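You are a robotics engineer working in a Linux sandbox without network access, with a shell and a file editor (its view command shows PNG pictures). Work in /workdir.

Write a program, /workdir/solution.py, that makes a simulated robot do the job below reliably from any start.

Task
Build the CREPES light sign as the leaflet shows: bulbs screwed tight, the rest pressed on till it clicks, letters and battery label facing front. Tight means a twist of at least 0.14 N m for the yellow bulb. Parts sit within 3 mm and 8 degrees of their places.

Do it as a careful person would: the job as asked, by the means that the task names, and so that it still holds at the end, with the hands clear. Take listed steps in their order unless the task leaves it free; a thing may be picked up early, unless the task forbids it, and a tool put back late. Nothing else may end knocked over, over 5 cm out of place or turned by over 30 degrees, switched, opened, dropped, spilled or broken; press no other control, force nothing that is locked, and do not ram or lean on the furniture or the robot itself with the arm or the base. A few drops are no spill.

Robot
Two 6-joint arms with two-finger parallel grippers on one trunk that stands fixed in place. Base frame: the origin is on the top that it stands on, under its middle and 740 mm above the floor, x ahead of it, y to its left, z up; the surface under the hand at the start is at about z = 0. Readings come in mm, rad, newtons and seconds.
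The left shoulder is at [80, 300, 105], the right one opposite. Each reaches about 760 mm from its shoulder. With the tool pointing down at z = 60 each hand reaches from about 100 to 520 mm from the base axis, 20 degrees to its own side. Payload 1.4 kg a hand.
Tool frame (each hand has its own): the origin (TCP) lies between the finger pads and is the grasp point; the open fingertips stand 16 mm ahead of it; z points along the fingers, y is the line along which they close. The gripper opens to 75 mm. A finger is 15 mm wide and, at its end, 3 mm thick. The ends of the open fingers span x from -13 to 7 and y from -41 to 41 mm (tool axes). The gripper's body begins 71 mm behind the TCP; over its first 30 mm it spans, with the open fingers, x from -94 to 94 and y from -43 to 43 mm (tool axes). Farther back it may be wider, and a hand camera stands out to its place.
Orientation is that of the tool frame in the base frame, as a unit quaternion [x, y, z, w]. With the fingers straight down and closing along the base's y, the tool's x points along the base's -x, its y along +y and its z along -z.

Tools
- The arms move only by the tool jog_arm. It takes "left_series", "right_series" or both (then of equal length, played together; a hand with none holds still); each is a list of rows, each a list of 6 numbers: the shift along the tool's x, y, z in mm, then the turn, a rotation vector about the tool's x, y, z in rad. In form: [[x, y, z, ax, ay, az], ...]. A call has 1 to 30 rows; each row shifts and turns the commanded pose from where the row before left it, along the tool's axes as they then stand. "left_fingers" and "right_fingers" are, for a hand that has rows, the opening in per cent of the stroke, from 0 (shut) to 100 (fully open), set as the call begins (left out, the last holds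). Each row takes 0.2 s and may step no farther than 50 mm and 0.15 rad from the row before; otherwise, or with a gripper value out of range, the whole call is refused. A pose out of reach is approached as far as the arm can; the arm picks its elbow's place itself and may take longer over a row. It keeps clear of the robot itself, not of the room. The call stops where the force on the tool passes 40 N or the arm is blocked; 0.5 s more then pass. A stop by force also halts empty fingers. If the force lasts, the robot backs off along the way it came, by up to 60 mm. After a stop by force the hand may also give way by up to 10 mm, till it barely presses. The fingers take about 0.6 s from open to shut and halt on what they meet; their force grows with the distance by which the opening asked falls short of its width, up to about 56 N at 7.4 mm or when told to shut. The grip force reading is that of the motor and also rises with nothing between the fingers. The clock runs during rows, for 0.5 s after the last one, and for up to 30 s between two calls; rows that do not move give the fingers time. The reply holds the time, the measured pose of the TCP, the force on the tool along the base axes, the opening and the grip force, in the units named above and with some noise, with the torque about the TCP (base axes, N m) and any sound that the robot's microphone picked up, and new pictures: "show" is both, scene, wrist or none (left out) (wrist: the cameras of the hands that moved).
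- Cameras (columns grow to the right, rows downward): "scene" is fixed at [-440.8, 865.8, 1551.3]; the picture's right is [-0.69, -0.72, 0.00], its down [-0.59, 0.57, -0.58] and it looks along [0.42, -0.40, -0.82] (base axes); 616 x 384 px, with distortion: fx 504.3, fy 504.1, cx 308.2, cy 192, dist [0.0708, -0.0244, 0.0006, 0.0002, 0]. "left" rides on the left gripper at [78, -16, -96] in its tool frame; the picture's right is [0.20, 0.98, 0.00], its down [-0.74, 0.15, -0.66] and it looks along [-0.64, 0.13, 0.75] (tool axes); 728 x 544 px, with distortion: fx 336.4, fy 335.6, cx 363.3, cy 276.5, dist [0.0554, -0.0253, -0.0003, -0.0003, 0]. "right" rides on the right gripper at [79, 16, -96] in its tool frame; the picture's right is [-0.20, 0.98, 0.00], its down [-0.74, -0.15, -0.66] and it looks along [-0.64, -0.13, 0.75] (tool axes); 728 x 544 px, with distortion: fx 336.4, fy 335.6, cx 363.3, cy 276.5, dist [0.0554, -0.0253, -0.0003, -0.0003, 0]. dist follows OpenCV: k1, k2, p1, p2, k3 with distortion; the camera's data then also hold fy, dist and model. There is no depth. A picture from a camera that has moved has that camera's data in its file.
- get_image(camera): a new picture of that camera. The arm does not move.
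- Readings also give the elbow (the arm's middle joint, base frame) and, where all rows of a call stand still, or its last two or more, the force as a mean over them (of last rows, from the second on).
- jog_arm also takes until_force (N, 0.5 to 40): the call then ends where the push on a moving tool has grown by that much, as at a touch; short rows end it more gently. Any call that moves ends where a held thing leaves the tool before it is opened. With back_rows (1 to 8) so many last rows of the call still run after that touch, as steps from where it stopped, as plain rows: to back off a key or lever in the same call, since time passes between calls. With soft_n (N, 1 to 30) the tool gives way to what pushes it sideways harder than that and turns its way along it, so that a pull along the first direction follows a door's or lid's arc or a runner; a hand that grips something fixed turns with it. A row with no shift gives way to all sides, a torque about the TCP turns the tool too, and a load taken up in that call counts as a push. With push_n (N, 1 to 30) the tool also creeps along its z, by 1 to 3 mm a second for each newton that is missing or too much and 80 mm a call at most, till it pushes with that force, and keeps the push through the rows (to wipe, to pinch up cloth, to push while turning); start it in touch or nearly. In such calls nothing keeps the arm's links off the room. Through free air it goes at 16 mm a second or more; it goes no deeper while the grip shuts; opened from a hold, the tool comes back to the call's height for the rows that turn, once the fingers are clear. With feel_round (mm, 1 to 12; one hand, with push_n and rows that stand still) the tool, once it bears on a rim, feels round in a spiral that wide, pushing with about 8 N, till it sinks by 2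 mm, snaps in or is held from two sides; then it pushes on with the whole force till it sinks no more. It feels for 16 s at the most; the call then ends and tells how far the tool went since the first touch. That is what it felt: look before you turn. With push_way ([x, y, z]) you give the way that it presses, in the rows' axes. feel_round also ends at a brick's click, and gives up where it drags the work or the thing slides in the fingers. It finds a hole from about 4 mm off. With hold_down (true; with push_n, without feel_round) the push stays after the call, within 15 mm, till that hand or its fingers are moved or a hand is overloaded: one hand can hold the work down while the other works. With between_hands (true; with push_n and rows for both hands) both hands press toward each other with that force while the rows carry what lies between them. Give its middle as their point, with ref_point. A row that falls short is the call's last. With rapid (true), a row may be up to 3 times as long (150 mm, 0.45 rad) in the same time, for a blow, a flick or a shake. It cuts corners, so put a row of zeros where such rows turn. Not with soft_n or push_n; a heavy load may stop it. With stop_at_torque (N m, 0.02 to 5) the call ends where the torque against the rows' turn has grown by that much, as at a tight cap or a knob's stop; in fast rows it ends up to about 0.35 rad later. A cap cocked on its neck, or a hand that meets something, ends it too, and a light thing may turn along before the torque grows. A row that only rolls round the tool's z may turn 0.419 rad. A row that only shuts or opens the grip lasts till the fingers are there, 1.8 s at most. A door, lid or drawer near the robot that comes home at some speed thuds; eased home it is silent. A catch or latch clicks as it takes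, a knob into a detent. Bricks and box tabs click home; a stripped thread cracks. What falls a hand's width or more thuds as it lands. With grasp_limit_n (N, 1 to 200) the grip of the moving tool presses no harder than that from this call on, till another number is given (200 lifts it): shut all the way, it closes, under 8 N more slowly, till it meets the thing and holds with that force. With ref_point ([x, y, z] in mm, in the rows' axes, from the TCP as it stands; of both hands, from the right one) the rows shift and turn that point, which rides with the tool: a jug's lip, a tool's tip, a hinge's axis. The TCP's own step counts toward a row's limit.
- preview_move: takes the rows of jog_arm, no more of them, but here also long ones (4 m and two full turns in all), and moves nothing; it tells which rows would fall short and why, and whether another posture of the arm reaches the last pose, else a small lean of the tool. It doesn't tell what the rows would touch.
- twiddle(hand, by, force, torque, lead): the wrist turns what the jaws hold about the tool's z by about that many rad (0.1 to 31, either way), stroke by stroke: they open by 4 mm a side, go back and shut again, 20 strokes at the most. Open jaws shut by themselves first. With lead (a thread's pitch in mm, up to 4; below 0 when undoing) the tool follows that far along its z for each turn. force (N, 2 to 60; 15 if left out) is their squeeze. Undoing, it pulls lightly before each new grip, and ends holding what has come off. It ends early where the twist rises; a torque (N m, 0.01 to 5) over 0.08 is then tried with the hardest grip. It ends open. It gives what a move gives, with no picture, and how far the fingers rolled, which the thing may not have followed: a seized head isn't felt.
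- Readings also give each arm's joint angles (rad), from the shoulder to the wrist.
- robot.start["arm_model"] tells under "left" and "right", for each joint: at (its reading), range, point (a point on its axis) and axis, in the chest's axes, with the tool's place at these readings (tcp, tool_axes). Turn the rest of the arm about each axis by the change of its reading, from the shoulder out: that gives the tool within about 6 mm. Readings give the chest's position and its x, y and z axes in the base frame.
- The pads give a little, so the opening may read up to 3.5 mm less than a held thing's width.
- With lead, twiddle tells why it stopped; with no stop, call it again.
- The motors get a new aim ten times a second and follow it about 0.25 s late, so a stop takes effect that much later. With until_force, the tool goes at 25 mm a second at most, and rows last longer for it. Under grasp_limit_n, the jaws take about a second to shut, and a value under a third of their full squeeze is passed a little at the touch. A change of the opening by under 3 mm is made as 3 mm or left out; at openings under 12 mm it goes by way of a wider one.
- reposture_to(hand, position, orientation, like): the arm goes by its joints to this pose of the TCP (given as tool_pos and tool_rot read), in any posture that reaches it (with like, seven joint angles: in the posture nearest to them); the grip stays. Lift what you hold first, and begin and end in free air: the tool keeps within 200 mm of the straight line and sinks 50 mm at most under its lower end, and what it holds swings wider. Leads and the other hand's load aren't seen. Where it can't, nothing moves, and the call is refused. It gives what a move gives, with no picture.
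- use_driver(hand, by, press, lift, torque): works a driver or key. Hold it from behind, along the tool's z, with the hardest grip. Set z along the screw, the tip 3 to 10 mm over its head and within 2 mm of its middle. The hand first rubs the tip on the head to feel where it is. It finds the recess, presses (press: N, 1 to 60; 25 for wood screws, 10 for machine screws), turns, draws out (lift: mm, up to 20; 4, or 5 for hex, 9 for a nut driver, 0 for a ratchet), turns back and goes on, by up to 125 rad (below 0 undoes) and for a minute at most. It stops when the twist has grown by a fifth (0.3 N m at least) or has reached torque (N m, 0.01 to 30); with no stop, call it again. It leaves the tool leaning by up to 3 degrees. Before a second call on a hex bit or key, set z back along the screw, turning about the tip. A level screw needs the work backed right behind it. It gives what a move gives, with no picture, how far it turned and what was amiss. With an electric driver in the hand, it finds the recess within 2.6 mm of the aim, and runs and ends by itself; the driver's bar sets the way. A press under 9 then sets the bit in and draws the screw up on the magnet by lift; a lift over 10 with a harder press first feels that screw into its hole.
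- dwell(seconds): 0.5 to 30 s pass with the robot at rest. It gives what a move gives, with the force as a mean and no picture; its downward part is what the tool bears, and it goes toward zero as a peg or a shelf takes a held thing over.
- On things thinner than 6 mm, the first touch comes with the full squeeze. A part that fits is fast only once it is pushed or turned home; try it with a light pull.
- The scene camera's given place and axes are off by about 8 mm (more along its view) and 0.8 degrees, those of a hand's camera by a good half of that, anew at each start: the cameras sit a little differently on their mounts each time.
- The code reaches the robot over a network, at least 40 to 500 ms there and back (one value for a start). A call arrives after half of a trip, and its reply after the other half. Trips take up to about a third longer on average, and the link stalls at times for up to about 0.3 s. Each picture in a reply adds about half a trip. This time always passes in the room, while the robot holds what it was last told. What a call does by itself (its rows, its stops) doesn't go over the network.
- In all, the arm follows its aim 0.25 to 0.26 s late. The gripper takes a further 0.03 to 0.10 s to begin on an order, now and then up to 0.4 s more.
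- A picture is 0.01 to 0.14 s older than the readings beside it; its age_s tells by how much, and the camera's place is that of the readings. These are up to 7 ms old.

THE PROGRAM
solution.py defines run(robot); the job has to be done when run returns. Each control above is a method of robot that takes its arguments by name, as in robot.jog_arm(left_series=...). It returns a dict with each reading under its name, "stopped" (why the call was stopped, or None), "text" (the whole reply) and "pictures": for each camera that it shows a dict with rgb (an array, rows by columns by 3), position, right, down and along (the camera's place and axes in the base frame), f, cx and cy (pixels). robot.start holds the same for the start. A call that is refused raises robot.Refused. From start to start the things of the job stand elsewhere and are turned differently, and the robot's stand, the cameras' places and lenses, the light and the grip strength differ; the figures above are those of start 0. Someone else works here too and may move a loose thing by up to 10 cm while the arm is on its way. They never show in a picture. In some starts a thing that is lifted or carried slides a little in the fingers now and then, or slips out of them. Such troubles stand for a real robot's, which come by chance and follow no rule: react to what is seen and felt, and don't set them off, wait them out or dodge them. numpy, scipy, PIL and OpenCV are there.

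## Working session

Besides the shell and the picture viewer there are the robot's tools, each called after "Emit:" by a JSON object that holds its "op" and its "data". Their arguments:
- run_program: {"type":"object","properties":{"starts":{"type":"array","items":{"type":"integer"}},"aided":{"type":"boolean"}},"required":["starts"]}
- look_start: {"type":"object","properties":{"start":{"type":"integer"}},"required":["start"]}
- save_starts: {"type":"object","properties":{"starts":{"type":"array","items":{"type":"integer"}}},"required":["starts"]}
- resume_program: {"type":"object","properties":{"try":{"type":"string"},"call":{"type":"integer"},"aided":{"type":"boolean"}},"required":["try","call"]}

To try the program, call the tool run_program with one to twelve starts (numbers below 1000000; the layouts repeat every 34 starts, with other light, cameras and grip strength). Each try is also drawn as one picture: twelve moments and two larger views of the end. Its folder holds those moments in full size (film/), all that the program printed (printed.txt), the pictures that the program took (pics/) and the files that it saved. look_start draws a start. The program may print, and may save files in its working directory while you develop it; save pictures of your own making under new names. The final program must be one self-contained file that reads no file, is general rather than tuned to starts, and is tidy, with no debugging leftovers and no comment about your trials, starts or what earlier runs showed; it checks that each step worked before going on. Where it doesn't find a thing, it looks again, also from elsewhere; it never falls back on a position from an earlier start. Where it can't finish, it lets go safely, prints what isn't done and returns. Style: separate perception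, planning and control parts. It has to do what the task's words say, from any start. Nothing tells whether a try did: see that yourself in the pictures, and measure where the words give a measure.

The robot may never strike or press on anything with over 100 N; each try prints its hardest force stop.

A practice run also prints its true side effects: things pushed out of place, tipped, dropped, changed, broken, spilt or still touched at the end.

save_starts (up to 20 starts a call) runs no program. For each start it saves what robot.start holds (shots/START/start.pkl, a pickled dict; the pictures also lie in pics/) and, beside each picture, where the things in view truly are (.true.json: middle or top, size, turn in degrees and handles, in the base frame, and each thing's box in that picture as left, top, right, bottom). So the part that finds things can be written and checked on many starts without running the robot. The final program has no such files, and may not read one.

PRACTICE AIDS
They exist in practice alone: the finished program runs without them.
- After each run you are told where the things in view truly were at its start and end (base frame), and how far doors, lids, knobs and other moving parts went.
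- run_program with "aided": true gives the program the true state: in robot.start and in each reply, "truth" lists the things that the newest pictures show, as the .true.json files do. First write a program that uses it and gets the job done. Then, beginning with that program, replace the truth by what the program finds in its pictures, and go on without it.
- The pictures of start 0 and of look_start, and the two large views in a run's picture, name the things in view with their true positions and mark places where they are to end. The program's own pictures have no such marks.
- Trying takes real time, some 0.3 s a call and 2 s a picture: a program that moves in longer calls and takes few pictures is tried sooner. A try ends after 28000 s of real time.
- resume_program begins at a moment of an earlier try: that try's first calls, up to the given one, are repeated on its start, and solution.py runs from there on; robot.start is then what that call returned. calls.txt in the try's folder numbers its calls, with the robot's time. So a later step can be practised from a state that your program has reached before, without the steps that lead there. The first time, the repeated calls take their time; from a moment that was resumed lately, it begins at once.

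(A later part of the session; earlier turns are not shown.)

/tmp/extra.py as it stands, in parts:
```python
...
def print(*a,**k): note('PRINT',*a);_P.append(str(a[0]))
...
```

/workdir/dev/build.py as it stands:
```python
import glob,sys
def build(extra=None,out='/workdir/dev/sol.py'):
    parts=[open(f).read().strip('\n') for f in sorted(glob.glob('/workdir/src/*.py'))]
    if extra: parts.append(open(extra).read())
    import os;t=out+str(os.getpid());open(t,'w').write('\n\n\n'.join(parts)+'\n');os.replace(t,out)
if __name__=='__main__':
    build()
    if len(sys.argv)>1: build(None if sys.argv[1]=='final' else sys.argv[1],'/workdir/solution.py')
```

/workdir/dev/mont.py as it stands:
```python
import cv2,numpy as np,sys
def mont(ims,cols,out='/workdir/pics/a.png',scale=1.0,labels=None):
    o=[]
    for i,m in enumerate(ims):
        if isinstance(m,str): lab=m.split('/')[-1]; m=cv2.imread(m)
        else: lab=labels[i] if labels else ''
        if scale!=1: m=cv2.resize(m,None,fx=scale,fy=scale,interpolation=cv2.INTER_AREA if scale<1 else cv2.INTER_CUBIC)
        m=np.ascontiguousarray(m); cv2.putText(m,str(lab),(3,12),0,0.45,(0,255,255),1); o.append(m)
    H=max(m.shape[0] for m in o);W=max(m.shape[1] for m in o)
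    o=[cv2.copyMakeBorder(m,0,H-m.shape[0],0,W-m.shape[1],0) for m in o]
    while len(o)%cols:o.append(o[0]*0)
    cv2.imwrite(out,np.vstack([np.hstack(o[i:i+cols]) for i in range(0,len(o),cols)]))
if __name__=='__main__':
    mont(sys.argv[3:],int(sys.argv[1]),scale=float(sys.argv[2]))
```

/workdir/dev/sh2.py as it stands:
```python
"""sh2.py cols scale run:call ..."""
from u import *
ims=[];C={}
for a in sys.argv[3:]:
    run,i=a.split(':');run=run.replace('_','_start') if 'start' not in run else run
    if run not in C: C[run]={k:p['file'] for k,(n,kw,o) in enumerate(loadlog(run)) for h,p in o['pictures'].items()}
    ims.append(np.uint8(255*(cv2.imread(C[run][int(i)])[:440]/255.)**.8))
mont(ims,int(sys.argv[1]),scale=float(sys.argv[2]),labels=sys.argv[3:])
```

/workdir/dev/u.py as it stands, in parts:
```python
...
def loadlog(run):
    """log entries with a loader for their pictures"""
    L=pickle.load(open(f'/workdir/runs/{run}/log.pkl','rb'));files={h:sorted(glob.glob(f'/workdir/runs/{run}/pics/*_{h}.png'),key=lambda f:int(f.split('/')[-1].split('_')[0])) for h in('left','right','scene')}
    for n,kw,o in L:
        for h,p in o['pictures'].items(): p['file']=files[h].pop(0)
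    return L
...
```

```bash
cd /workdir/dev; python3 sh2.py 2 0.8 015_28:29 015_28:364 015_28:402 015_28:406 && echo ok; cat ../src/55*.py | sed -n 1,110p
```

```text
ok
# ----------------------------------------------------------------------------------------------
# Planning: the hand's shape, and how each kind of part can rest and be gripped
# ----------------------------------------------------------------------------------------------

SPINS = pose(turn(2, np.arange(24) * np.pi / 12))


def lattice(corners, counts):
    """Points that fill a quadrilateral (4 corners) or the faces of a hexahedron (two rings of 4)."""
    corners = np.asarray(corners, float).reshape(-1, 4, 3)
    u, v, w = (axis.ravel()[:, None] for axis in np.meshgrid(*(np.linspace(0, 1, n) for n in counts), indexing="ij"))
    rings = [(1 - v) * ((1 - u) * ring[0] + u * ring[1]) + v * ((1 - u) * ring[3] + u * ring[2]) for ring in corners]
    outside = np.any(np.hstack([u, v, w]) % 1 == 0, 1)
    return ((1 - w) * rings[0] + w * rings[-1])[outside]


def block_corners(x0, x1, y0, y1, z0, z1):
    return np.array([[(x, y, z) for x, y in rectangle(x0, x1, y0, y1)] for z in (z0, z1)], float)


class HandShape:
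    """Points on a gripper, its camera and its arm."""

    CAMERA_PROFILE = [(70, -103), (87, -88), (101, -105), (84, -121)]
    AROUND = 42.0 * unit([(1, 0, 0), (0, 1, 0), (-1, 0, 0), (0, -1, 0), (0, 0, -1), *product((-1, 1), (-1, 1), [-1.2])])

    def __init__(self, hand):
        self.hand = hand
        fingers = []
        for side in (-1, 1):
            rings = finger_rings(FINGER + [FINGER_ROOT], side)
            fingers.append(np.vstack([lattice(rings[k:k + 2], counts)
                                      for k, counts in enumerate([(2, 3, 5), (2, 4, 4), (2, 4, 2)])]))
        camera = [[(x, -16 * SIDE[hand] + dy, z) for x, z in self.CAMERA_PROFILE] for dy in (-14, 14)]
        drum = [(-44 + 36 * np.cos(a), 36 * np.sin(a), z) for a in np.arange(8) * np.pi / 4 for z in (-125, -160, -195)]
        body = np.vstack([lattice(block_corners(-96, 14, -43, 43, -101, -69), (9, 6, 2)), lattice(camera, (2, 2, 2)),
                          [(40, -8 * SIDE[hand], -100)], drum])
        self.points = np.vstack(fingers + [body])
        self.spread = np.concatenate([np.full(len(fingers[0]), -0.5), np.full(len(fingers[1]), 0.5), np.zeros(len(body))])
        self.points, keep = np.unique(np.round(np.c_[self.points, self.spread], 1), axis=0, return_index=True)
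        self.points, self.spread = self.points[:, :3], self.spread[keep]
        self.margins = 0.03 * np.linalg.norm(self.points, axis=1)

    def opened(self, gap):
        return self.points + np.multiply.outer(np.multiply.outer(gap, self.spread), [0.0, 1.0, 0.0])

    def arm(self, joints):
        """Points round the forearm and the wrist's motor, in the room, for true joint angles."""
        _, places, axes = arm_chain(self.hand, joints)
        elbow, knuckle, wrist = places[..., 2:3, :], places[..., 3:4, :], places[..., 4:5, :]
        middles = np.concatenate([knuckle + np.array([[0.0], [0.25], [0.5], [0.8]]) * (elbow - knuckle),
                                  wrist + 64.0 * SIDE[self.hand] * axes[..., 4:5, :]], -2)
        return (middles[..., None, :] + self.AROUND).reshape(middles.shape[:-2] + (5 * len(self.AROUND), 3))


@dataclass
class Grip:
    """A tool pose in a part's own frame; firm grips may press the part home."""
    tool: np.ndarray
    width: float
    cost: float
    firm: bool


def grips_round(skin, closing, point, lead, leans, cost=0.0, firm_within=-1.0):
    """Grips closing along x (0) or y (1) with a point that far ahead of the TCP, leaning from straight down."""
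    grips = []
    for lean, flip in product(np.radians(leans), (0.0, np.pi)):
        rotation = turn(closing, lean) @ turn(2, np.pi / 2 * (1 - closing) + flip) @ turn(1, np.pi)
        tool = pose(rotation, point) @ shift(0, 0, -lead)
        x, y, z = carry(inverse(tool), skin).T
        back = np.interp(-z, [-section[0] for section in FINGER], [section[2] for section in FINGER])
        between, pads = (z < 16) & (x < 8) & (x > back - 1), (z < 15) & (z > -22) & (np.abs(x) < 6.5)
        if pads.sum() < 10 or z.min() < -58:
            continue
        low, high = y[pads].min(), y[pads].max()
        if y[between].min() > low - 1.1 and y[between].max() < high + 1.1:
            firm = abs(lean) <= np.radians(firm_within)
            grips.append(Grip(tool @ shift(0, (low + high) / 2, 0), high - low + 1, cost, firm))
    return grips


def resting(model, rotation):
    """The pose of a model so turned that it touches the table, with its middle over the origin."""
    middle = rotation @ model.middle
    return pose(rotation, [-middle[0], -middle[1], -(model.points @ rotation[2] - model.radius[:, 0]).min()])


@dataclass
class Kind:
    """A kind of part. It may be left in its first few rests; a round one looks alike after any spin about z."""
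    name: str
    model: Model
    colour: int
    rests: list
    layovers: int
    grips: list
    squeeze: float
    least_area: float
    round: bool = False
    skin: np.ndarray = field(init=False)
    shell: np.ndarray = field(init=False)
    tools: np.ndarray = field(init=False)
    widths: np.ndarray = field(init=False)

    def __post_init__(self):
        self.rests = [resting(self.model, rotation) for rotation in self.rests]
        self.skin, self.shell = self.model.skin(2), self.model.skin(9)
        self.tools, self.widths = np.array([grip.tool for grip in self.grips]), np.array([grip.width for grip in self.grips])
```

View /workdir/pics/a.png

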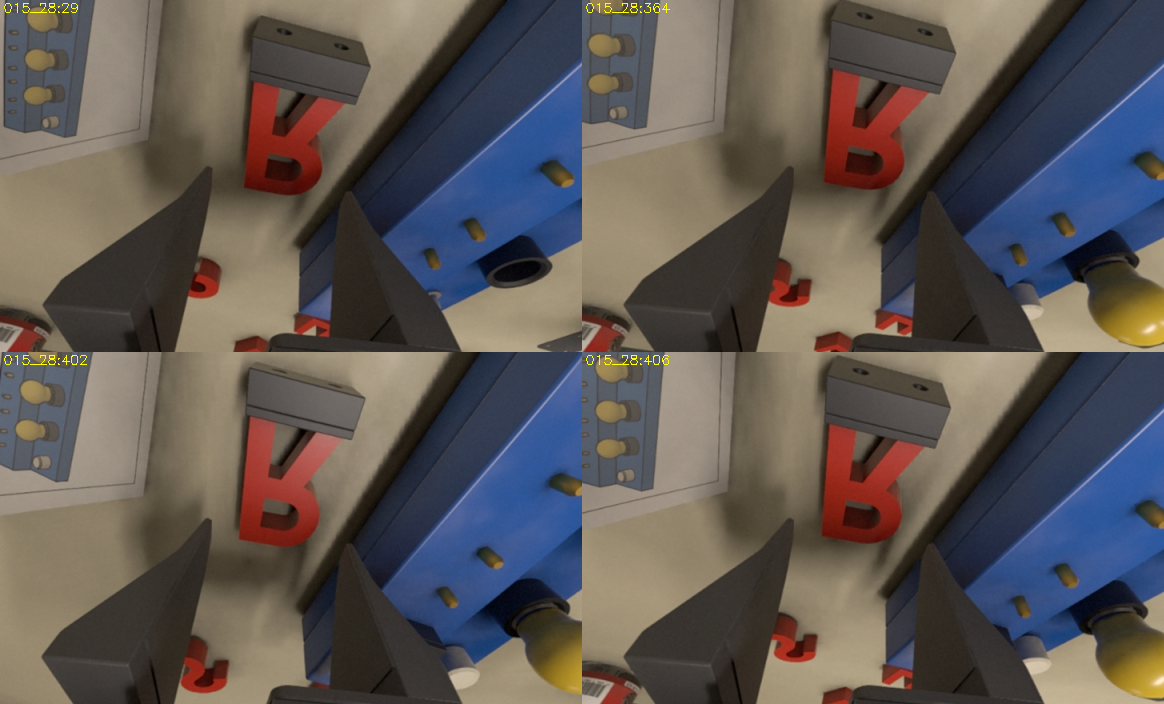

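```bash
cd /workdir/dev; cat ../src/55*.py | sed -n 110,170p; cat ../src/65*.py
```

```text
    def alike(self, frame):
        """The poses that can not be told from one."""
        return frame @ SPINS if self.round else frame[None]

    def yaws(self, rest):
        """The turns on the table that make it look different."""
        return [0.0] if self.round and rest[2, 2] > 0.9 else np.radians(np.arange(0, 360, 10))


QUARTER = np.pi / 2
STAND_UP_LEANS = np.array([-130, -120, -110, -100, -90, -80, -70, -65, -60, -55, -50, -42])


def letter_kind(letter):
    model = letter_model(letter)
    skin, lying = model.skin(1), QUARTER + np.arctan2(5, 70)
    height = {"C": 72, "E": 78, "P": 67, "R": 67, "S": 72}[letter]
    grips = grips_round(skin, 0, (0, 0, height), 10, np.concatenate([STAND_UP_LEANS, -STAND_UP_LEANS]), 0.1, 66)
    grips += grips_round(skin, 0, (0, 0, height), 4, [-32, -24, -16, -8, 8, 16, 24, 32], 0.45, 45)
    grips += grips_round(skin, 0, (0, 0, 8.5), 7, np.outer([-1, 1], np.arange(60, 141, 10)).ravel(), 0.1)
    grips += grips_round(skin, 1, (0, 0, 81), -6, np.arange(-49, 50, 7), 0.0, 66)
    grips += grips_round(skin, 1, (0, 0, 75), 0, [-110, -90, -70, -60, 60, 70, 90, 110], 0.2)
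    rests = [turn(0, lying), np.eye(3), turn(0, -lying), turn(1, -QUARTER), turn(1, QUARTER)]
    return Kind(letter, model, RED, rests, 2, grips, 45.0, 700.0)


def battery_kind():
    model = battery_model()
    skin, grips = model.skin(1), []
    for height, upright in ((64, 0), (11, 180)):
        grips += grips_round(skin, 0, (0, 0, height), 6, upright + np.concatenate([STAND_UP_LEANS, -STAND_UP_LEANS]), 0.1, 66)
        for closing in (0, 1):
            grips += grips_round(skin, closing, (0, 0, height), 0, upright + np.arange(-40, 41, 8), 0.0, 45)
        grips += grips_round(skin, 1, (0, 0, height), 0, upright + np.array([-110, -90, -70, -60, 60, 70, 90, 110]), 0.2)
    grips += grips_round(skin, 0, (0, 0, 37.5), 6, np.outer([-1, 1], np.arange(50, 131, 10)).ravel(), 0.1)
    rests = [turn(0, QUARTER), np.eye(3), turn(0, -QUARTER), turn(0, np.pi), turn(1, QUARTER), turn(1, -QUARTER)]
    return Kind("battery", model, PALE, rests, 3, grips, 45.0, 800.0)


def knob_kind():
    model = knob_model()
    grips = grips_round(model.skin(1), 1, (0, 0, 12), 8, np.arange(-48, 49, 8), 0.0, 66)
    grips += grips_round(model.skin(1), 1, (0, 0, 10.5), 8, np.outer([-1, 1], np.arange(56, 181, 12)).ravel(), 0.2)
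    return Kind("knob", model, PALE, [np.eye(3), turn(1, QUARTER)], 1, grips, 40.0, 250.0, True)


def bulb_kind():
    model = bulb_model()
    grips = grips_round(model.skin(1), 1, (0, 0, GLOBE_CENTRE), 3, np.arange(-64, 65, 8), 0.0, 90)
    kind = Kind("bulb", model, YELLOW, [np.eye(3), turn(1, QUARTER - 0.16)], 0, grips, 20.0, 600.0, True)
    kind.rests[0] = shift(0, 0, BLOCK_FLOOR)
    return kind


def kit():
    kinds = [bulb_kind(), knob_kind(), battery_kind()] + [letter_kind(letter) for letter in sorted(set(WORD))]
    return {kind.name: kind for kind in kinds}
# ----------------------------------------------------------------------------------------------
# Planning: chains of transfers that bring a part to its seat
# ----------------------------------------------------------------------------------------------


def opening_for(width, tight=False):
    return np.minimum(width + (9.0 if tight else 22.0), STROKE)


def good_grips(reaches, kind, frame):
    """How many grips take a part that rests on the table with room to spare."""
    poses = kind.alike(frame)[::3]
    tools, gaps = poses[:, None] @ kind.tools, np.tile(opening_for(kind.widths), (len(poses), 1))
    count = 0
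    for reach in reaches.values():
        roomy = reach.lifting_room(tools, 12.0) > 0.07
        count += np.sum(reach.entry_clearance(tools[roomy], gaps[roomy]) > 5.0) if roomy.any() else 0
    return count


@dataclass
class Station:
    """Poses in which a part may be left, how far it must go straight up there, what that costs, and the seat there."""
    poses: np.ndarray
    lift: float
    cost: np.ndarray = 0.0
    seat: Seat = None

    def __post_init__(self):
        self.cost = np.zeros(len(self.poses)) + self.cost


@dataclass
class Transfer:
    """One hand takes the part from one pose and leaves it in another, at a station."""
    hand: str
    grip: Grip
    source: np.ndarray
    target: np.ndarray
    station: Station


class TransferPlanner:
    """The cheapest chain from a station to one of some goals; clearances are checked only as they are needed."""

    def __init__(self, kind, reaches, start, layovers, goals, shunned=(), fewest=1, later_reaches=None):
        self.kind, self.stations, self.fewest = kind, [start, *layovers, *goals], fewest
        self.reaches, self.later_reaches = reaches, later_reaches or reaches
        self.poses = np.concatenate([station.poses for station in self.stations])
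        self.station = np.repeat(np.arange(len(self.stations)), [len(station.poses) for station in self.stations])
        self.lift, self.seated = np.array([(station.lift, station.seat is not None) for station in self.stations])[self.station].T
        self.fee = np.concatenate([station.cost for station in self.stations])
        self.first, self.last = self.station == 0, self.station > len(layovers)
        self.free_choice = ~self.first & (self.seated == 0)
        self.costs = np.stack([self._reach_costs(reaches[hand]) for hand in HANDS], 1)
        lean = np.arccos(np.clip(-kind.tools[:, 2, 2], -1, 1))
        self.costs[self.seated > 0] += np.where([grip.firm for grip in kind.grips], 2.5 * lean ** 2, np.inf)
        for hand, grip in shunned:
            self.costs[self.first, HANDS.index(hand)] += [0.6 * (other is grip) for other in kind.grips]
        self.checked = np.zeros(self.costs.shape[:2], bool)

    def _reach_costs(self, reach):
        room = reach.lifting_room(self.poses[:, None] @ self.kind.tools, self.lift[:, None])
        costs = 12 * np.maximum(0.2 - room, 0) ** 2 + 50 * np.maximum(LEAST_ROOM - room, 0)
        return np.where(room > 0.08 * self.free_choice[:, None], costs, np.inf) + [grip.cost for grip in self.kind.grips]

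    def _check(self, index, side):
        """Adds the cost of nearness to obstacles and of a cramped arm for all grips of one hand at one pose."""
        reach = (self.reaches if self.first[index] else self.later_reaches)[HANDS[side]]
        costs = self.costs[index, side]
        open_ = np.flatnonzero(np.isfinite(costs))
        tools = self.poses[index] @ self.kind.tools[open_]
        clear = reach.entry_clearance(tools, opening_for(self.kind.widths[open_], self.seated[index]))
        joints = reach.joints(tools)
        cramp = np.maximum(np.c_[joints[:, 0] - 1.0, joints[:, 2] - 2.2, joints[:, 1:4].sum(1) - 3.5], 0.0).sum(1)
        squeeze = 0.005 * np.maximum(14 - clear, 0) ** 2 + (0.3 if self.seated[index] else 1.0) * np.maximum(LEAST_CLEARANCE - clear, 0)
        costs[open_] += np.where(clear > 5.0 * self.free_choice[index], squeeze + 0.6 * cramp, np.inf)
        self.checked[index, side] = True

    def _cheapest(self):
        """The least cost as far as is known, and (source, side, grip, target) of each transfer in that chain."""
        costs = self.costs.reshape(len(self.poses), -1)
        arrived, rounds, best = np.where(self.first, 0.0, np.inf), [], (np.inf, 0, 0)
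        for count in range(1, 6):
            if count >= best[0]:
                break
            taking = arrived[:, None] + costs
            sources = taking.argmin(0)
            leaving = taking.min(0) + costs
            columns, arrived = leaving.argmin(1), leaving.min(1) + 1.0 + self.fee
            origins = np.arange(len(arrived))
            goal = np.flatnonzero(self.last)[arrived[self.last].argmin()]
            best = min(best, (arrived[goal], count, goal)) if count >= self.fewest else best
            if self.kind.round:
                order = np.lexsort((arrived, self.station))
                origins = order[np.searchsorted(self.station[order], self.station)]
            arrived = np.where(self.first | self.last, np.inf, arrived[origins])
            rounds.append((sources, columns, origins))
        chain, target = [], best[2]
        for number in reversed(range(best[1] if np.isfinite(best[0]) else 0)):
            sources, columns, _ = rounds[number]
            source = sources[columns[target]]
            chain.insert(0, (source, *divmod(columns[target], len(self.kind.grips)), target))
            target = rounds[number - 1][2][source]
        return best[0], chain

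    def plan(self):
        """The cost and the transfers; there are none if no chain is possible."""
        for index, side in product(np.flatnonzero(~self.free_choice), (0, 1)):
            self._check(index, side)
        while True:
            cost, chain = self._cheapest()
            doubtful = {(index, side) for source, side, _, target in chain for index in (source, target)
                        if not self.checked[index, side]}
            if not doubtful:
                return cost, [Transfer(HANDS[side], self.kind.grips[grip], self.poses[source], self.poses[target],
                                       self.stations[self.station[target]]) for source, side, grip, target in chain]
            for index, side in doubtful:
                for other in np.flatnonzero((self.station == self.station[index]) & ~self.checked[:, side]):
                    self._check(other, side)
```

```bash
cd /workdir; awk '$1>=247 && $1<=282' runs/015_start24/notes.txt | grep -v "look\|things $" | cut -c1-170; echo; awk '$1>=258 && $1<=336' runs/015_start21/notes.txt | grep -v " look \|things $" | cut -c1-170; cd dev;  python3 sh2.py 3 0.6 015_24:249 015_24:255 015_24:265 015_24:275 015_21:311 015_21:34 && echo ok
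```

```text
247 690s DONE knob
247 690s PLAN battery [ 645. -305.   15.] r/130>[ 300. -198.   15.]l l/42>[ 220. -140.    1.]u r/16>[377. -28.  30.]u cpu 9.7
249 708s   sight battery 0.25 30 [ 2.1 -0.7 -6.9 -0.1 -3.3  0.1]
249 708s PRINT battery: the battery is not where it was
251 713s things bat(733,-293)0.5
251 713s PLAN battery [ 733. -294.   15.] cpu 2.0
251 713s DRAG battery [ 733. -294.   15.] False right [-138.   81.    0.] 45 cpu 1.6
252 720s   sight battery 0.78 64 [ 1.7  0.4  0.5  0.6  0.8 -0. ]
255 730s   sight battery 0.09 15 [-1.   0.8  8.4 -0.   0.2 -0. ]
255 730s PRINT battery: the battery is not where it was
257 735s things
258 738s things
260 747s things bat(730,-290)0.3
260 747s PLAN battery [ 731. -290.   15.] cpu 1.8
260 747s DRAG battery [ 731. -290.   15.] False right [-138.  -22.    0.] 45 cpu 1.4
262 760s   sight battery 0.92 80 [-2.2 -3.1  0.  -0.2  0.3 -0.2]
265 770s   sight battery 0.13 19 [ -7.3   0.7 -10.9  -0.1  -0.1   0. ]
265 770s PRINT battery: the battery is not where it was
267 774s things
268 778s   sight battery 0.41 56 [ 0.7  6.7  0.5 -0.2  0.1  0.6]
268 778s   label None
270 786s   sight battery 0.28 34 [ 6.7 -9.4  0.1  0.  -0.3  0. ]
270 786s   label None
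272 794s   sight battery 0.28 51 [ 7.3 -2.4 -1.9  0.2  0.4 -1.7]
272 794s   label None
274 802s   sight battery 0.21 36 [ 2.   0.1  0.5 -0.2 -0.1 -0.8]
274 802s   label None
274 802s PLAN battery [377. -28.  81.] r/16>[240. -40.   1.]u r/16>[377. -28.  30.]u cpu 2.3
275 810s   sight battery 0.23 22 [0.2 3.7 0.7 0.  0.  0.5]
275 810s PRINT battery: the battery is not where it was
276 813s things
278 820s things
280 827s things
281 832s things bat(718,-293)0.4
281 832s PLAN battery [ 718. -294.   15.] cpu 2.0
281 832s DRAG battery [ 718. -294.   15.] False right [-120.   -4.    0.] 40 cpu 1.7
282 845s   sight battery 0.96 77 [-2.6 -1.4  1.  -0.1  0.3 -0.3]

258 737s DONE knob
258 737s PLAN battery [ 474. -271.   15.] r/60>[260. -80.   1.]u l/0>[157. 140.  30.]u cpu 4.0
259 746s   sight battery 0.99 97 [-3.3 -3.8 -2.3 -0.2  0.7 -0.9]
262 750s   took 39.70 [-3.7  0.  -0.   0.  -1.  -0. ] F [-0.3, 2.0, 5.2]
263 753s   REPLY stopped in row 9 (right hand): the held thing left the tool; the commanded pose is now the measured one
263 753s PRINT battery: the battery slipped out of the fingers
264 755s things
265 760s things
266 763s things
267 769s things
269 779s things
271 787s things
272 790s things
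274 798s things
276 806s things
278 815s things
279 819s things
281 828s things
282 831s things
283 836s things
285 843s things
286 848s things
288 855s things
290 866s things
292 876s things
294 886s things
294 886s PRINT battery: no battery was found
295 890s things
297 898s things
299 908s things
301 917s things
303 925s things
304 929s things
306 935s things
307 940s things
308 945s things
309 950s things
310 956s things bat(553,-200)0.7
310 956s PLAN battery [ 553. -201.   15.] r/130>[ 273. -153.   15.]l r/55>[260. -80.   1.]u l/0>[157. 140.  30.]u cpu 10.3
311 972s   sight battery 0.91 118 [ 0.  -2.2 11.5  1.3  0.2  0. ]
311 972s PRINT battery: the battery does not lie as was thought
311 972s PLAN battery [ 562. -193.   15.] r/138>[ 273. -153.   15.]l r/55>[260. -80.   1.]u l/0>[157. 140.  30.]u cpu 11.0
312 985s   sight battery 0.91 118 [ 0.4  1.2 -3.1  0.4  1.1 -0.3]
315 989s   took 39.70 [ 1.   0.  -1.1  0.   0.1 -0. ] F [-1.1, 0.0, -0.1]
316 995s   held  [ 0.2 -0.3 -0.   0.  -0.  -0.3] gap 39.70 1 0.93/32 0.93/32
319 999s   put
319 999s PLAN battery [ 304. -182.   15.] r/55>[260. -80.   1.]u l/0>[157. 140.  30.]u cpu 3.6
320 1007s   sight battery 0.96 109 [-10.6  -6.5  -4.5   0.2   1.4  -1.3]
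321 1009s   FORCE [10.5, -7.2, 13.7] take
322 1010s   FORCE [10.5, -6.4, 12.7] grip
323 1011s PRINT battery: the battery was not gripped
323 1011s PLAN battery [ 294. -186.   15.] r/60>[260. -80.   1.]u l/0>[157. 140.  30.]u cpu 3.6
324 1016s   sight battery 0.98 45 [ 3.3 -0.1  3.   0.  -0.3 -0.1]
327 1020s   took 39.70 [ 0.6  0.   0.5  0.  -0.  -0. ] F [1.9, -0.5, 0.6]
328 1023s   REPLY stopped in row 8 (right hand): the held thing left the tool; the commanded pose is now the measured one
328 1023s PRINT battery: the battery slipped out of the fingers
329 1026s things bat(356,-145)0.5*
330 1031s   sight battery 0.93 159 [-0.2  5.3 -3.3  0.7  0.3  1.1]
330 1031s   label (np.float64(1.0), np.float64(1.0))
330 1031s PLAN battery [ 352. -145.   38.] r/16>[157. 140.  30.]u cpu 2.8
331 1040s   sight battery 0.87 116 [ 0.1 -7.5 -1.1  0.3 -0.4  0.4]
334 1044s   took 39.80 [-1.   0.  -1.4 -0.  -0.1 -0. ] F [-1.2, -1.2, -0.4]
335 1050s   held  [-0.7 -0.7  0.1 -0.8  1.5  0.2] gap 39.80 1 0.93/105 0.93/105
335 1050s   seat [ 3.5  4.1 61.4  2.  -0.4  0.4] 0.88/234 moved [-1.1 -0.4  2.6] TRUE [149.0, 139.0, 131.0] yaw 163.0 tilt 1
ok
```

View /workdir/pics/a.png

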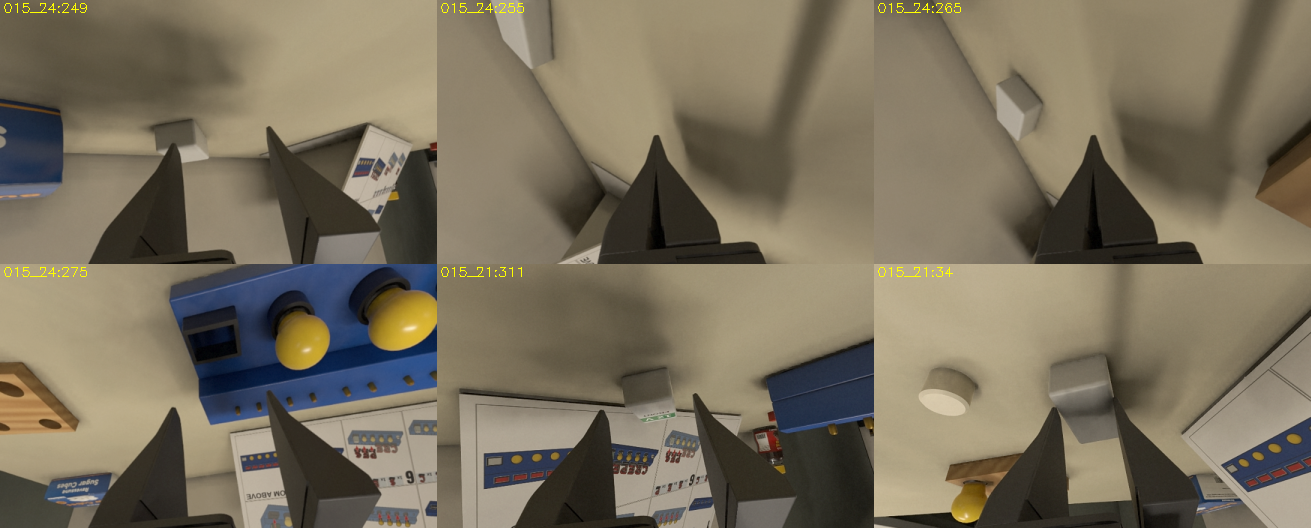

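```bash
cd /workdir/dev; cat > tr2.py <<'E'
from u import *
L=loadlog(sys.argv[1]);w=sys.argv[2]
for a in sys.argv[3:]:
  for i in range(int(a.split('-')[0]),int(a.split('-')[-1])+1):
    n,kw,o=L[i];h='left' if 'left_series' in kw else 'right'
    print(i,h[0],len(kw[h+'_series']),o[h+'_tool_pos'],o[h+'_finger_gap'],o[h+'_wrist_force'],[ (t['centre'],t['yaw'],t['tilt']) for t in o.get('truth') or [] if w in t['name']],'P'*len(o['pictures']),o.get('heard') or '')
E
python3 tr2.py 015_start24 batt 252-255 262-265 282-285; awk '$1>=282 && $1<=292' ../runs/015_start24/notes.txt | cut -c1-170; python3 tr2.py 015_start21 batt 262-267 310 319-323; grep -h "dragged\|DRAG" ../runs/015*/notes.txt | cut -c1-90
```

```text
252 r 9 [715.1, -283.7, 88.7] 0.0 [-4.8, 0.8, 0.1] [([744.0, -271.0, 14.0], -44.0, 90)] P 
253 r 17 [735.2, -272.7, 48.0] 0.0 [3.7, -0.3, 7.0] [([746.0, -271.0, 14.0], -44.0, 90)]  
254 r 17 [587.4, -196.0, 21.8] 0.0 [4.0, -1.0, 1.8] [([741.0, -268.0, 14.0], -45.0, 90)]  
255 r 5 [573.8, -194.2, 52.1] 0.0 [2.7, 0.2, -0.3] [([741.0, -268.0, 14.0], -45.0, 90)] P 
262 r 15 [713.1, -266.3, 85.4] 0.0 [-3.4, 0.1, -0.6] [([741.0, -268.0, 14.0], -45.0, 90)] P 
263 r 16 [741.6, -265.4, 47.0] 0.0 [-2.6, -0.1, 8.2] [([743.0, -268.0, 14.0], -45.0, 90)]  
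264 r 16 [590.3, -291.7, 21.9] 0.0 [4.2, 1.7, 1.7] [([727.0, -272.0, 14.0], -44.0, 90)]  
265 r 5 [576.5, -292.4, 53.7] 0.0 [2.0, -0.1, -0.8] [([727.0, -272.0, 14.0], -44.0, 90)] P 
282 r 26 [704.8, -272.8, 83.7] 0.0 [0.2, 0.4, 0.4] [([727.0, -272.0, 14.0], -44.0, 90)] P 
283 r 29 [612.0, -275.7, 45.9] 0.0 [3.8, -0.5, 7.4] [([617.0, -280.0, 14.0], -44.0, 90)]  
284 r 6 [597.8, -278.0, 76.8] 0.0 [1.9, -0.5, 0.0] [([617.0, -280.0, 14.0], -44.0, 90)] P 
285 r 13 [578.8, -321.4, 58.0] 61.8 [2.4, -1.3, -1.1] [([617.0, -280.0, 14.0], -44.0, 90)] P 
282 845s   sight battery 0.96 77 [-2.6 -1.4  1.  -0.1  0.3 -0.3]
284 853s   sight battery 0.94 74 [ 5.9 -0.7 -4.9 -0.1  0.5 -0.2]
284 853s   dragged to [ 605. -298.   15.]
284 853s PLAN battery [ 605. -298.   15.] r/55>[240. -40.   1.]u r/16>[377. -28.  30.]u cpu 3.5
285 860s   sight battery 0.88 79 [ 0.9 -2.2  3.2 -0.5 -0.2 -0.2]
288 864s   took 39.70 [ 0.5 -0.  -0.4 -0.   0.3 -0. ] F [-0.1, -0.7, 0.7]
289 871s   held SLID [-5.5 -0.2  4.4 -0.6  1.2 -0.4] gap 39.70 11 0.70/63 0.90/81
292 874s   put
262 r 1 [473.2, -231.3, 17.1] 39.7 [-0.3, 2.0, 5.2] [([485.0, -261.0, 14.0], -161.0, 90)]  
263 r 22 [447.6, -209.9, 134.1] 0.0 [-2.2, -1.2, -1.0] [([559.0, -179.0, 14.0], -44.0, 90)] P 
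264 r 7 [471.6, -227.7, 208.2] 74.9 [-0.8, 0.3, 0.8] [([559.0, -179.0, 14.0], -44.0, 90)] P 
265 r 9 [442.7, -121.9, 168.0] 74.9 [-2.1, -2.1, -1.6] [([559.0, -179.0, 14.0], -44.0, 90)] P 
266 r 11 [452.4, -365.3, 185.4] 74.9 [-1.0, 0.3, -1.2] [([559.0, -179.0, 14.0], -44.0, 90)] P 
267 r 18 [371.7, -117.7, 278.5] 74.9 [0.1, 1.2, 0.8] [([559.0, -179.0, 14.0], -44.0, 90)] P 
310 r 17 [571.1, -226.7, 342.4] 74.9 [-1.7, 0.3, -2.5] [([559.0, -179.0, 14.0], -44.0, 90)] P 
319 r 2 [257.0, -128.6, 43.9] 61.6 [-0.8, 0.1, 0.1] [([307.0, -178.0, 14.0], -133.0, 90)]  
320 r 18 [349.2, -210.2, 54.6] 61.6 [-1.0, 0.1, 0.3] [([307.0, -178.0, 14.0], -133.0, 90)] P 
321 r 6 [323.2, -200.2, 14.7] 61.4 [10.5, -7.2, 13.7] [([307.0, -178.0, 14.0], -133.0, 90)]  
322 r 1 [323.2, -200.1, 14.7] 61.4 [10.5, -6.4, 12.7] [([307.0, -178.0, 14.0], -133.0, 90)]  
323 r 2 [344.1, -215.8, 50.2] 61.6 [-2.3, 0.3, 0.4] [([307.0, -178.0, 14.0], -133.0, 90)]  
21 78s DRAG E [640. 293.  13.] False left [-112.   43.    0.] 34 cpu 1.1
25 116s   dragged to [541. 335.  13.]
25 116s DRAG knob [ 600. -309.   11.] False right [-27. -30.   0.] 28 cpu 1.6
29 133s   dragged to [ 587. -329.   11.]
219 681s DRAG knob [ 433. -296.   10.] True right [40.  6.  0.] 0 cpu 5.1
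223 700s   dragged to [ 454. -286.   10.]
225 709s DRAG knob [ 454. -286.   10.] True right [39.  8.  0.] 0 cpu 5.3
229 730s   dragged to [ 480. -278.   10.]
229 730s DRAG knob [ 480. -278.   10.] True right [21. 34.  0.] 11 cpu 5.1
232 744s   dragged to [ 510. -242.   11.]
232 744s DRAG knob [ 510. -242.   11.] False right [-36.  17.   0.] 17 cpu 5.1
235 759s   dragged to [ 491. -230.   11.]
235 759s DRAG knob [ 491. -230.   11.] True right [-31.  25.   0.] 11 cpu 5.5
238 774s   dragged to [ 474. -209.   11.]
240 782s DRAG knob [ 474. -209.   11.] True right [-29.  27.   0.] 5 cpu 6.0
244 806s   dragged to [ 458. -187.   11.]
244 806s DRAG knob [ 458. -187.   11.] True right [-20.  35.   0.] 11 cpu 6.8
247 826s   dragged to [ 449. -153.   11.]
247 826s DRAG knob [ 449. -153.   11.] True right [-40.   1.   0.] 5 cpu 4.8
250 841s   dragged to [ 429. -151.   11.]
250 841s DRAG knob [ 429. -151.   11.] True right [-39.  10.   0.] 0 cpu 5.1
253 855s   dragged to [ 408. -142.   11.]
255 863s DRAG knob [ 408. -142.   11.] True right [-40.   1.   0.] 0 cpu 5.9
259 882s   dragged to [ 379. -140.   11.]
259 882s DRAG knob [ 379. -140.   11.] True right [-40.   5.   0.] 0 cpu 6.2
262 900s   dragged to [ 355. -130.   11.]
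262 900s DRAG knob [ 355. -130.   11.] True right [-40.  -1.   0.] 17 cpu 5.7
265 915s   dragged to [ 339. -125.   11.]
265 915s DRAG knob [ 339. -125.   11.] False right [-33. -23.   0.] 11 cpu 6.8
268 931s   dragged to [ 323. -135.   11.]
269 938s DRAG knob [ 323. -135.   11.] True right [-22. -34.   0.] 0 cpu 5.3
272 959s   dragged to [ 311. -146.   11.]
25 126s DRAG knob [ 601. -112.   11.] False right [-60.   3.   0.] 22 cpu 3.9
29 145s DRAG knob [ 607. -169.   11.] False right [-59.   9.   0.] 17 cpu 3.8
32 161s   dragged to [ 566. -153.   11.]
331 950s DRAG P [517. 585.  13.] False left [-66. -45.   0.] 11 cpu 1.7
334 966s   dragged to [462. 536.  13.]
19 79s DRAG E [711. 277.  13.] False left [-137.  -82.    0.] 40 cpu 0.9
24 118s   dragged to [583. 193.  13.]
492 1522s DRAG S [561. 483.  13.] False left [-72. -34.   0.] 17 cpu 2.4
495 1539s   dragged to [499. 453.  13.]
227 748s DRAG battery [ 603. -395.   15.] False right [-37. -71.   0.] 22 cpu 0.6
230 763s   dragged to [ 584. -468.   15.]
251 713s DRAG battery [ 733. -294.   15.] False right [-138.   81.    0.] 45 cpu 1.6
260 747s DRAG battery [ 731. -290.   15.] False right [-138.  -22.    0.] 45 cpu 1.4
281 832s DRAG battery [ 718. -294.   15.] False right [-120.   -4.    0.] 40 cpu 1.7
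284 853s   dragged to [ 605. -298.   15.]
29 137s DRAG S [498. 214.  13.] False left [-76.  24.   0.] 17 cpu 1.1
33 153s   dragged to [437. 235.  13.]
293 872s DRAG R [165. 361.  13.] False left [ 99. -16.   0.] 28 cpu 1.5
296 886s   dragged to [254. 338.  13.]
20 83s DRAG E [609. 371.  13.] False left [-37.  71.   0.] 51 cpu 1.3
24 121s   dragged to [586. 438.  13.]
43 160s DRAG knob [575.  -5.  11.] False right [  22. -138.    0.] 28 cpu 8.3
47 185s   dragged to [ 608. -124.   10.]
54 201s DRAG knob [ 608. -124.   10.] False right [  0. -80.   0.] 45 cpu 8.2
66 241s DRAG knob [ 607. -132.   10.] False right [-15. -79.   0.] 28 cpu 8.7
250 729s DRAG knob [ 611. -129.   10.] False right [ -67. -145.    0.] 40 cpu 10.4
255 758s   dragged to [ 560. -260.   10.]
255 758s DRAG knob [ 560. -260.   10.] False right [-87. -83.   0.] 11 cpu 1.6
258 777s   dragged to [ 492. -342.   10.]
```

```bash
cd /workdir; ls; wc -l src/*.py; ls runs | tail -30
```

```text
dev
pics
runs
shots
solution.py
src
start0
    13 src/00_head.py
   162 src/10_geometry.py
   192 src/20_solids.py
   117 src/30_parts.py
   235 src/40_vision.py
    74 src/42_search.py
   110 src/45_calibration.py
   167 src/55_grips.py
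   145 src/60_space.py
   120 src/65_transfers.py
   127 src/66_strokes.py
    55 src/67_views.py
   194 src/70_rig.py
   308 src/75_eyes.py
   127 src/78_room.py
   233 src/80_moves.py
   205 src/81_scout.py
   108 src/82_fitting.py
    74 src/85_screwing.py
    91 src/86_plans.py
   169 src/90_job.py
  3026 total
013_start3
013_start5
013_start9
014_start1
014_start10
014_start11
014_start12
014_start14
014_start15
014_start16
014_start2
014_start4
014_start6
014_start7
014_start8
015_start17
015_start18
015_start19
015_start20
015_start21
015_start23
015_start24
015_start25
015_start26
015_start27
015_start28
015_start29
sol013.py
sol014.py
sol015.py
```

```bash
cd /workdir; cat src/90*.py
```

```text
# ----------------------------------------------------------------------------------------------
# The job
# ----------------------------------------------------------------------------------------------

MOST_MOVES = 20


class Job:
    """The leaflet's steps, each tried anew from what is seen till it is done."""

    def __init__(self, robot):
        self.rig, self.kinds, self.random = Rig(robot), kit(), np.random.default_rng(0)
        self.eyes = Eyes(self.rig, self.kinds)
        self.room = Room(self.rig.calibration, self.eyes.base)
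        self.mover = Mover(self.rig, self.eyes, self.room)
        self.scout = Scout(self.mover, self.random)
        self.fitter = Fitter(self.mover)
        self.screwer = Screwer(self.fitter)
        self.strategist = Strategist(self.room, self.kinds, self.mover.reaches, self.random)

    def open_seats(self):
        return [seat for seat in self.room.seats if not any(thing.seated and thing.seat is seat for thing in self.room.things)]

    def build(self):
        self.scout.survey()
        base = self.rig.calibration.base
        bulbs = np.mean([thing.middle for thing in self.scout.find(self.kinds["bulb"])] or [base[:3, 3]], 0)
        foot = ARM_FOOT * [1, np.sign(bulbs[1]), 1]
        sockets = sorted(self.room.seats[:len(SOCKETS)], key=lambda seat: -norm((base @ seat.frame)[:3, 3] - foot))
        knob, battery, *letters = self.room.seats[len(SOCKETS):]
        for step in (sockets, [knob], [battery], letters[:3], letters[3:]):
            if step[0] in (sockets[0], letters[0]):
                self.look_ahead()
            for seat in step * 2:
                if seat in self.open_seats():
                    self.fill(seat)

    def attempt(self, name, step, *arguments):
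        """Does a step; after a setback, gets ready to go on."""
        try:
            step(*arguments)
        except Setback as setback:
            print(f"{name}: {setback}")
            self.strategist.daring += 1
            if isinstance(setback, BaseAstray):
                self.scout.find_base()
            self.put_away()

    def look_ahead(self):
        """Moves the parts that the growing sign would hem in."""
        for _ in range(3):
            self.scout.find_lost()
            for thing in list(self.room.things):
                if thing in self.room.things and not thing.seat and thing.kind.name != "bulb" and self.strategist.gets_hemmed_in(thing):
                    self.attempt(thing.kind.name, self.move_aside, thing, self.rig.calibration.base[:3, 3])

    def fill(self, seat):
        self.strategist.daring = 0
        for _ in range(MOST_MOVES):
            self.attempt(seat.name, self.advance, seat)
            if seat not in self.open_seats():
                return

    def advance(self, seat):
        """Brings a part one move nearer to being fast in a seat."""
        things = self.scout.find(self.kinds[seat.kind])
        if not things:
            raise Setback(f"no {seat.kind} was found")
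        things = [thing for thing in things if thing.seat is seat] or things
        if seat.kind == "bulb" and things[0].seat is seat:
            self.screwer.screw_tight(things[0])
            return
        if seat.kind == "battery" and not things[0].oriented and (things[0].upright or label_shows(things[0].pose)):
            self.scout.read_label(things[0])
        thing, chain = self.strategist.to_seat(things, seat)
        if chain:
            self.transfer(thing, chain[0])
        else:
            self.make_reachable(thing, seat)

    def transfer(self, thing, transfer):
        lift = lift_at(thing)
        self.mover.take(thing, transfer)
        self.deliver(transfer.station, transfer.target, lift)

    def deliver(self, station, target, lift):
        """Brings the held part to a pose at a station and leaves it there."""
        if station.seat is None:
            self.mover.carry_over(target, lift, station.lift + 10.0)
            self.mover.put_down(target)
        elif station.seat.kind == "bulb":
            self.screwer.set_in(station.seat, self.fitter.approach(station.seat, target, lift))
        else:
            self.fitter.press_home(station.seat, self.fitter.approach(station.seat, target, lift))

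    def move_aside(self, thing, place):
        """Carries or draws a part away from a place, if that can be done; returns whether it was."""
        transfer = self.strategist.aside(thing, place)
        if transfer:
            self.transfer(thing, transfer)
            return True
        return self.draw(thing)

    def draw(self, thing, anyhow=False):
        drag = self.strategist.drag(thing, anyhow)
        if drag:
            self.mover.drag(thing, drag)
        return drag is not None

    def make_reachable(self, thing, seat):
        """With no chain of transfers: draws the part to a better place, looks for free space, or clears some."""
        self.strategist.daring += 1
        at_hand = good_grips(self.mover.reaches(thing), thing.kind, thing.pose) > 0
        if not at_hand and self.draw(thing):
            return
        place = (self.rig.calibration.base @ seat.frame)[:3, 3] if at_hand else thing.middle
        points = table_points(place, 200.0, 20)
        unseen = self.room.unexplained()[map_cells(points)] > LEVELS[1]
        if unseen.any() and len(thing.views) < 2 + self.strategist.daring // 5:
            self.scout.look_round(Wish(points[unseen], 300.0, tried=thing.views))
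        elif not any(self.move_aside(other, place) for other in self.strategist.neighbours(thing, place)):
            self.draw(thing, anyhow=True)

    def put_away(self):
        """After a setback: sets a held part down wherever that can be done."""
        hold = self.mover.hold
        if hold is None or not self.mover.lift_clear():
            return
        thing, places = hold.thing, []
        reach, gap = self.mover.reach(hold.arm, thing), opening_for(hold.grip.width)
        stations = self.strategist.layovers(thing)
        if thing.kind.name == "bulb" and abs(thing.pose[2, 3] - BLOCK_FLOOR) < 8.0:
            stations.append(Station(thing.pose @ SPINS, 24.0, 1.5))
        for station in stations:
            tools = hold.tool_for(station.poses)
            room = np.minimum(reach.room(tools), reach.room(shift(0, 0, station.lift) @ tools))
            for index in np.flatnonzero(room > 0.05):
                if reach.clearance(tools[index], gap) > 3.0:
                    travel = np.abs(reach.joints(tools[index]) - hold.arm.joints).max()
                    places.append((station.cost[index] + 0.3 * travel - min(room[index], 0.2), station, station.poses[index]))
        for _, station, target in sorted(places, key=lambda place: place[0])[:12]:
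            try:
                self.deliver(station, target, 0.0)
            except Setback as setback:
                print(f"{thing.kind.name}: {setback}")
            if self.mover.hold is None:
                thing.shunned.append((hold.arm.hand, hold.grip))
                return
        self.mover.abandon()

    def finish(self):
        for arm in self.rig.arms.values():
            try:
                self.mover.park(arm)
            except Setback:
                self.mover.rise(arm, TALLEST)
        if self.open_seats():
            print("Not done: " + ", ".join(seat.name for seat in self.open_seats()))
        else:
            print("The sign is built.")


def run(robot):
    job = Job(robot)
    try:
        job.build()
    except Setback as setback:
        print(f"Stopped: {setback}")
    job.finish()
```

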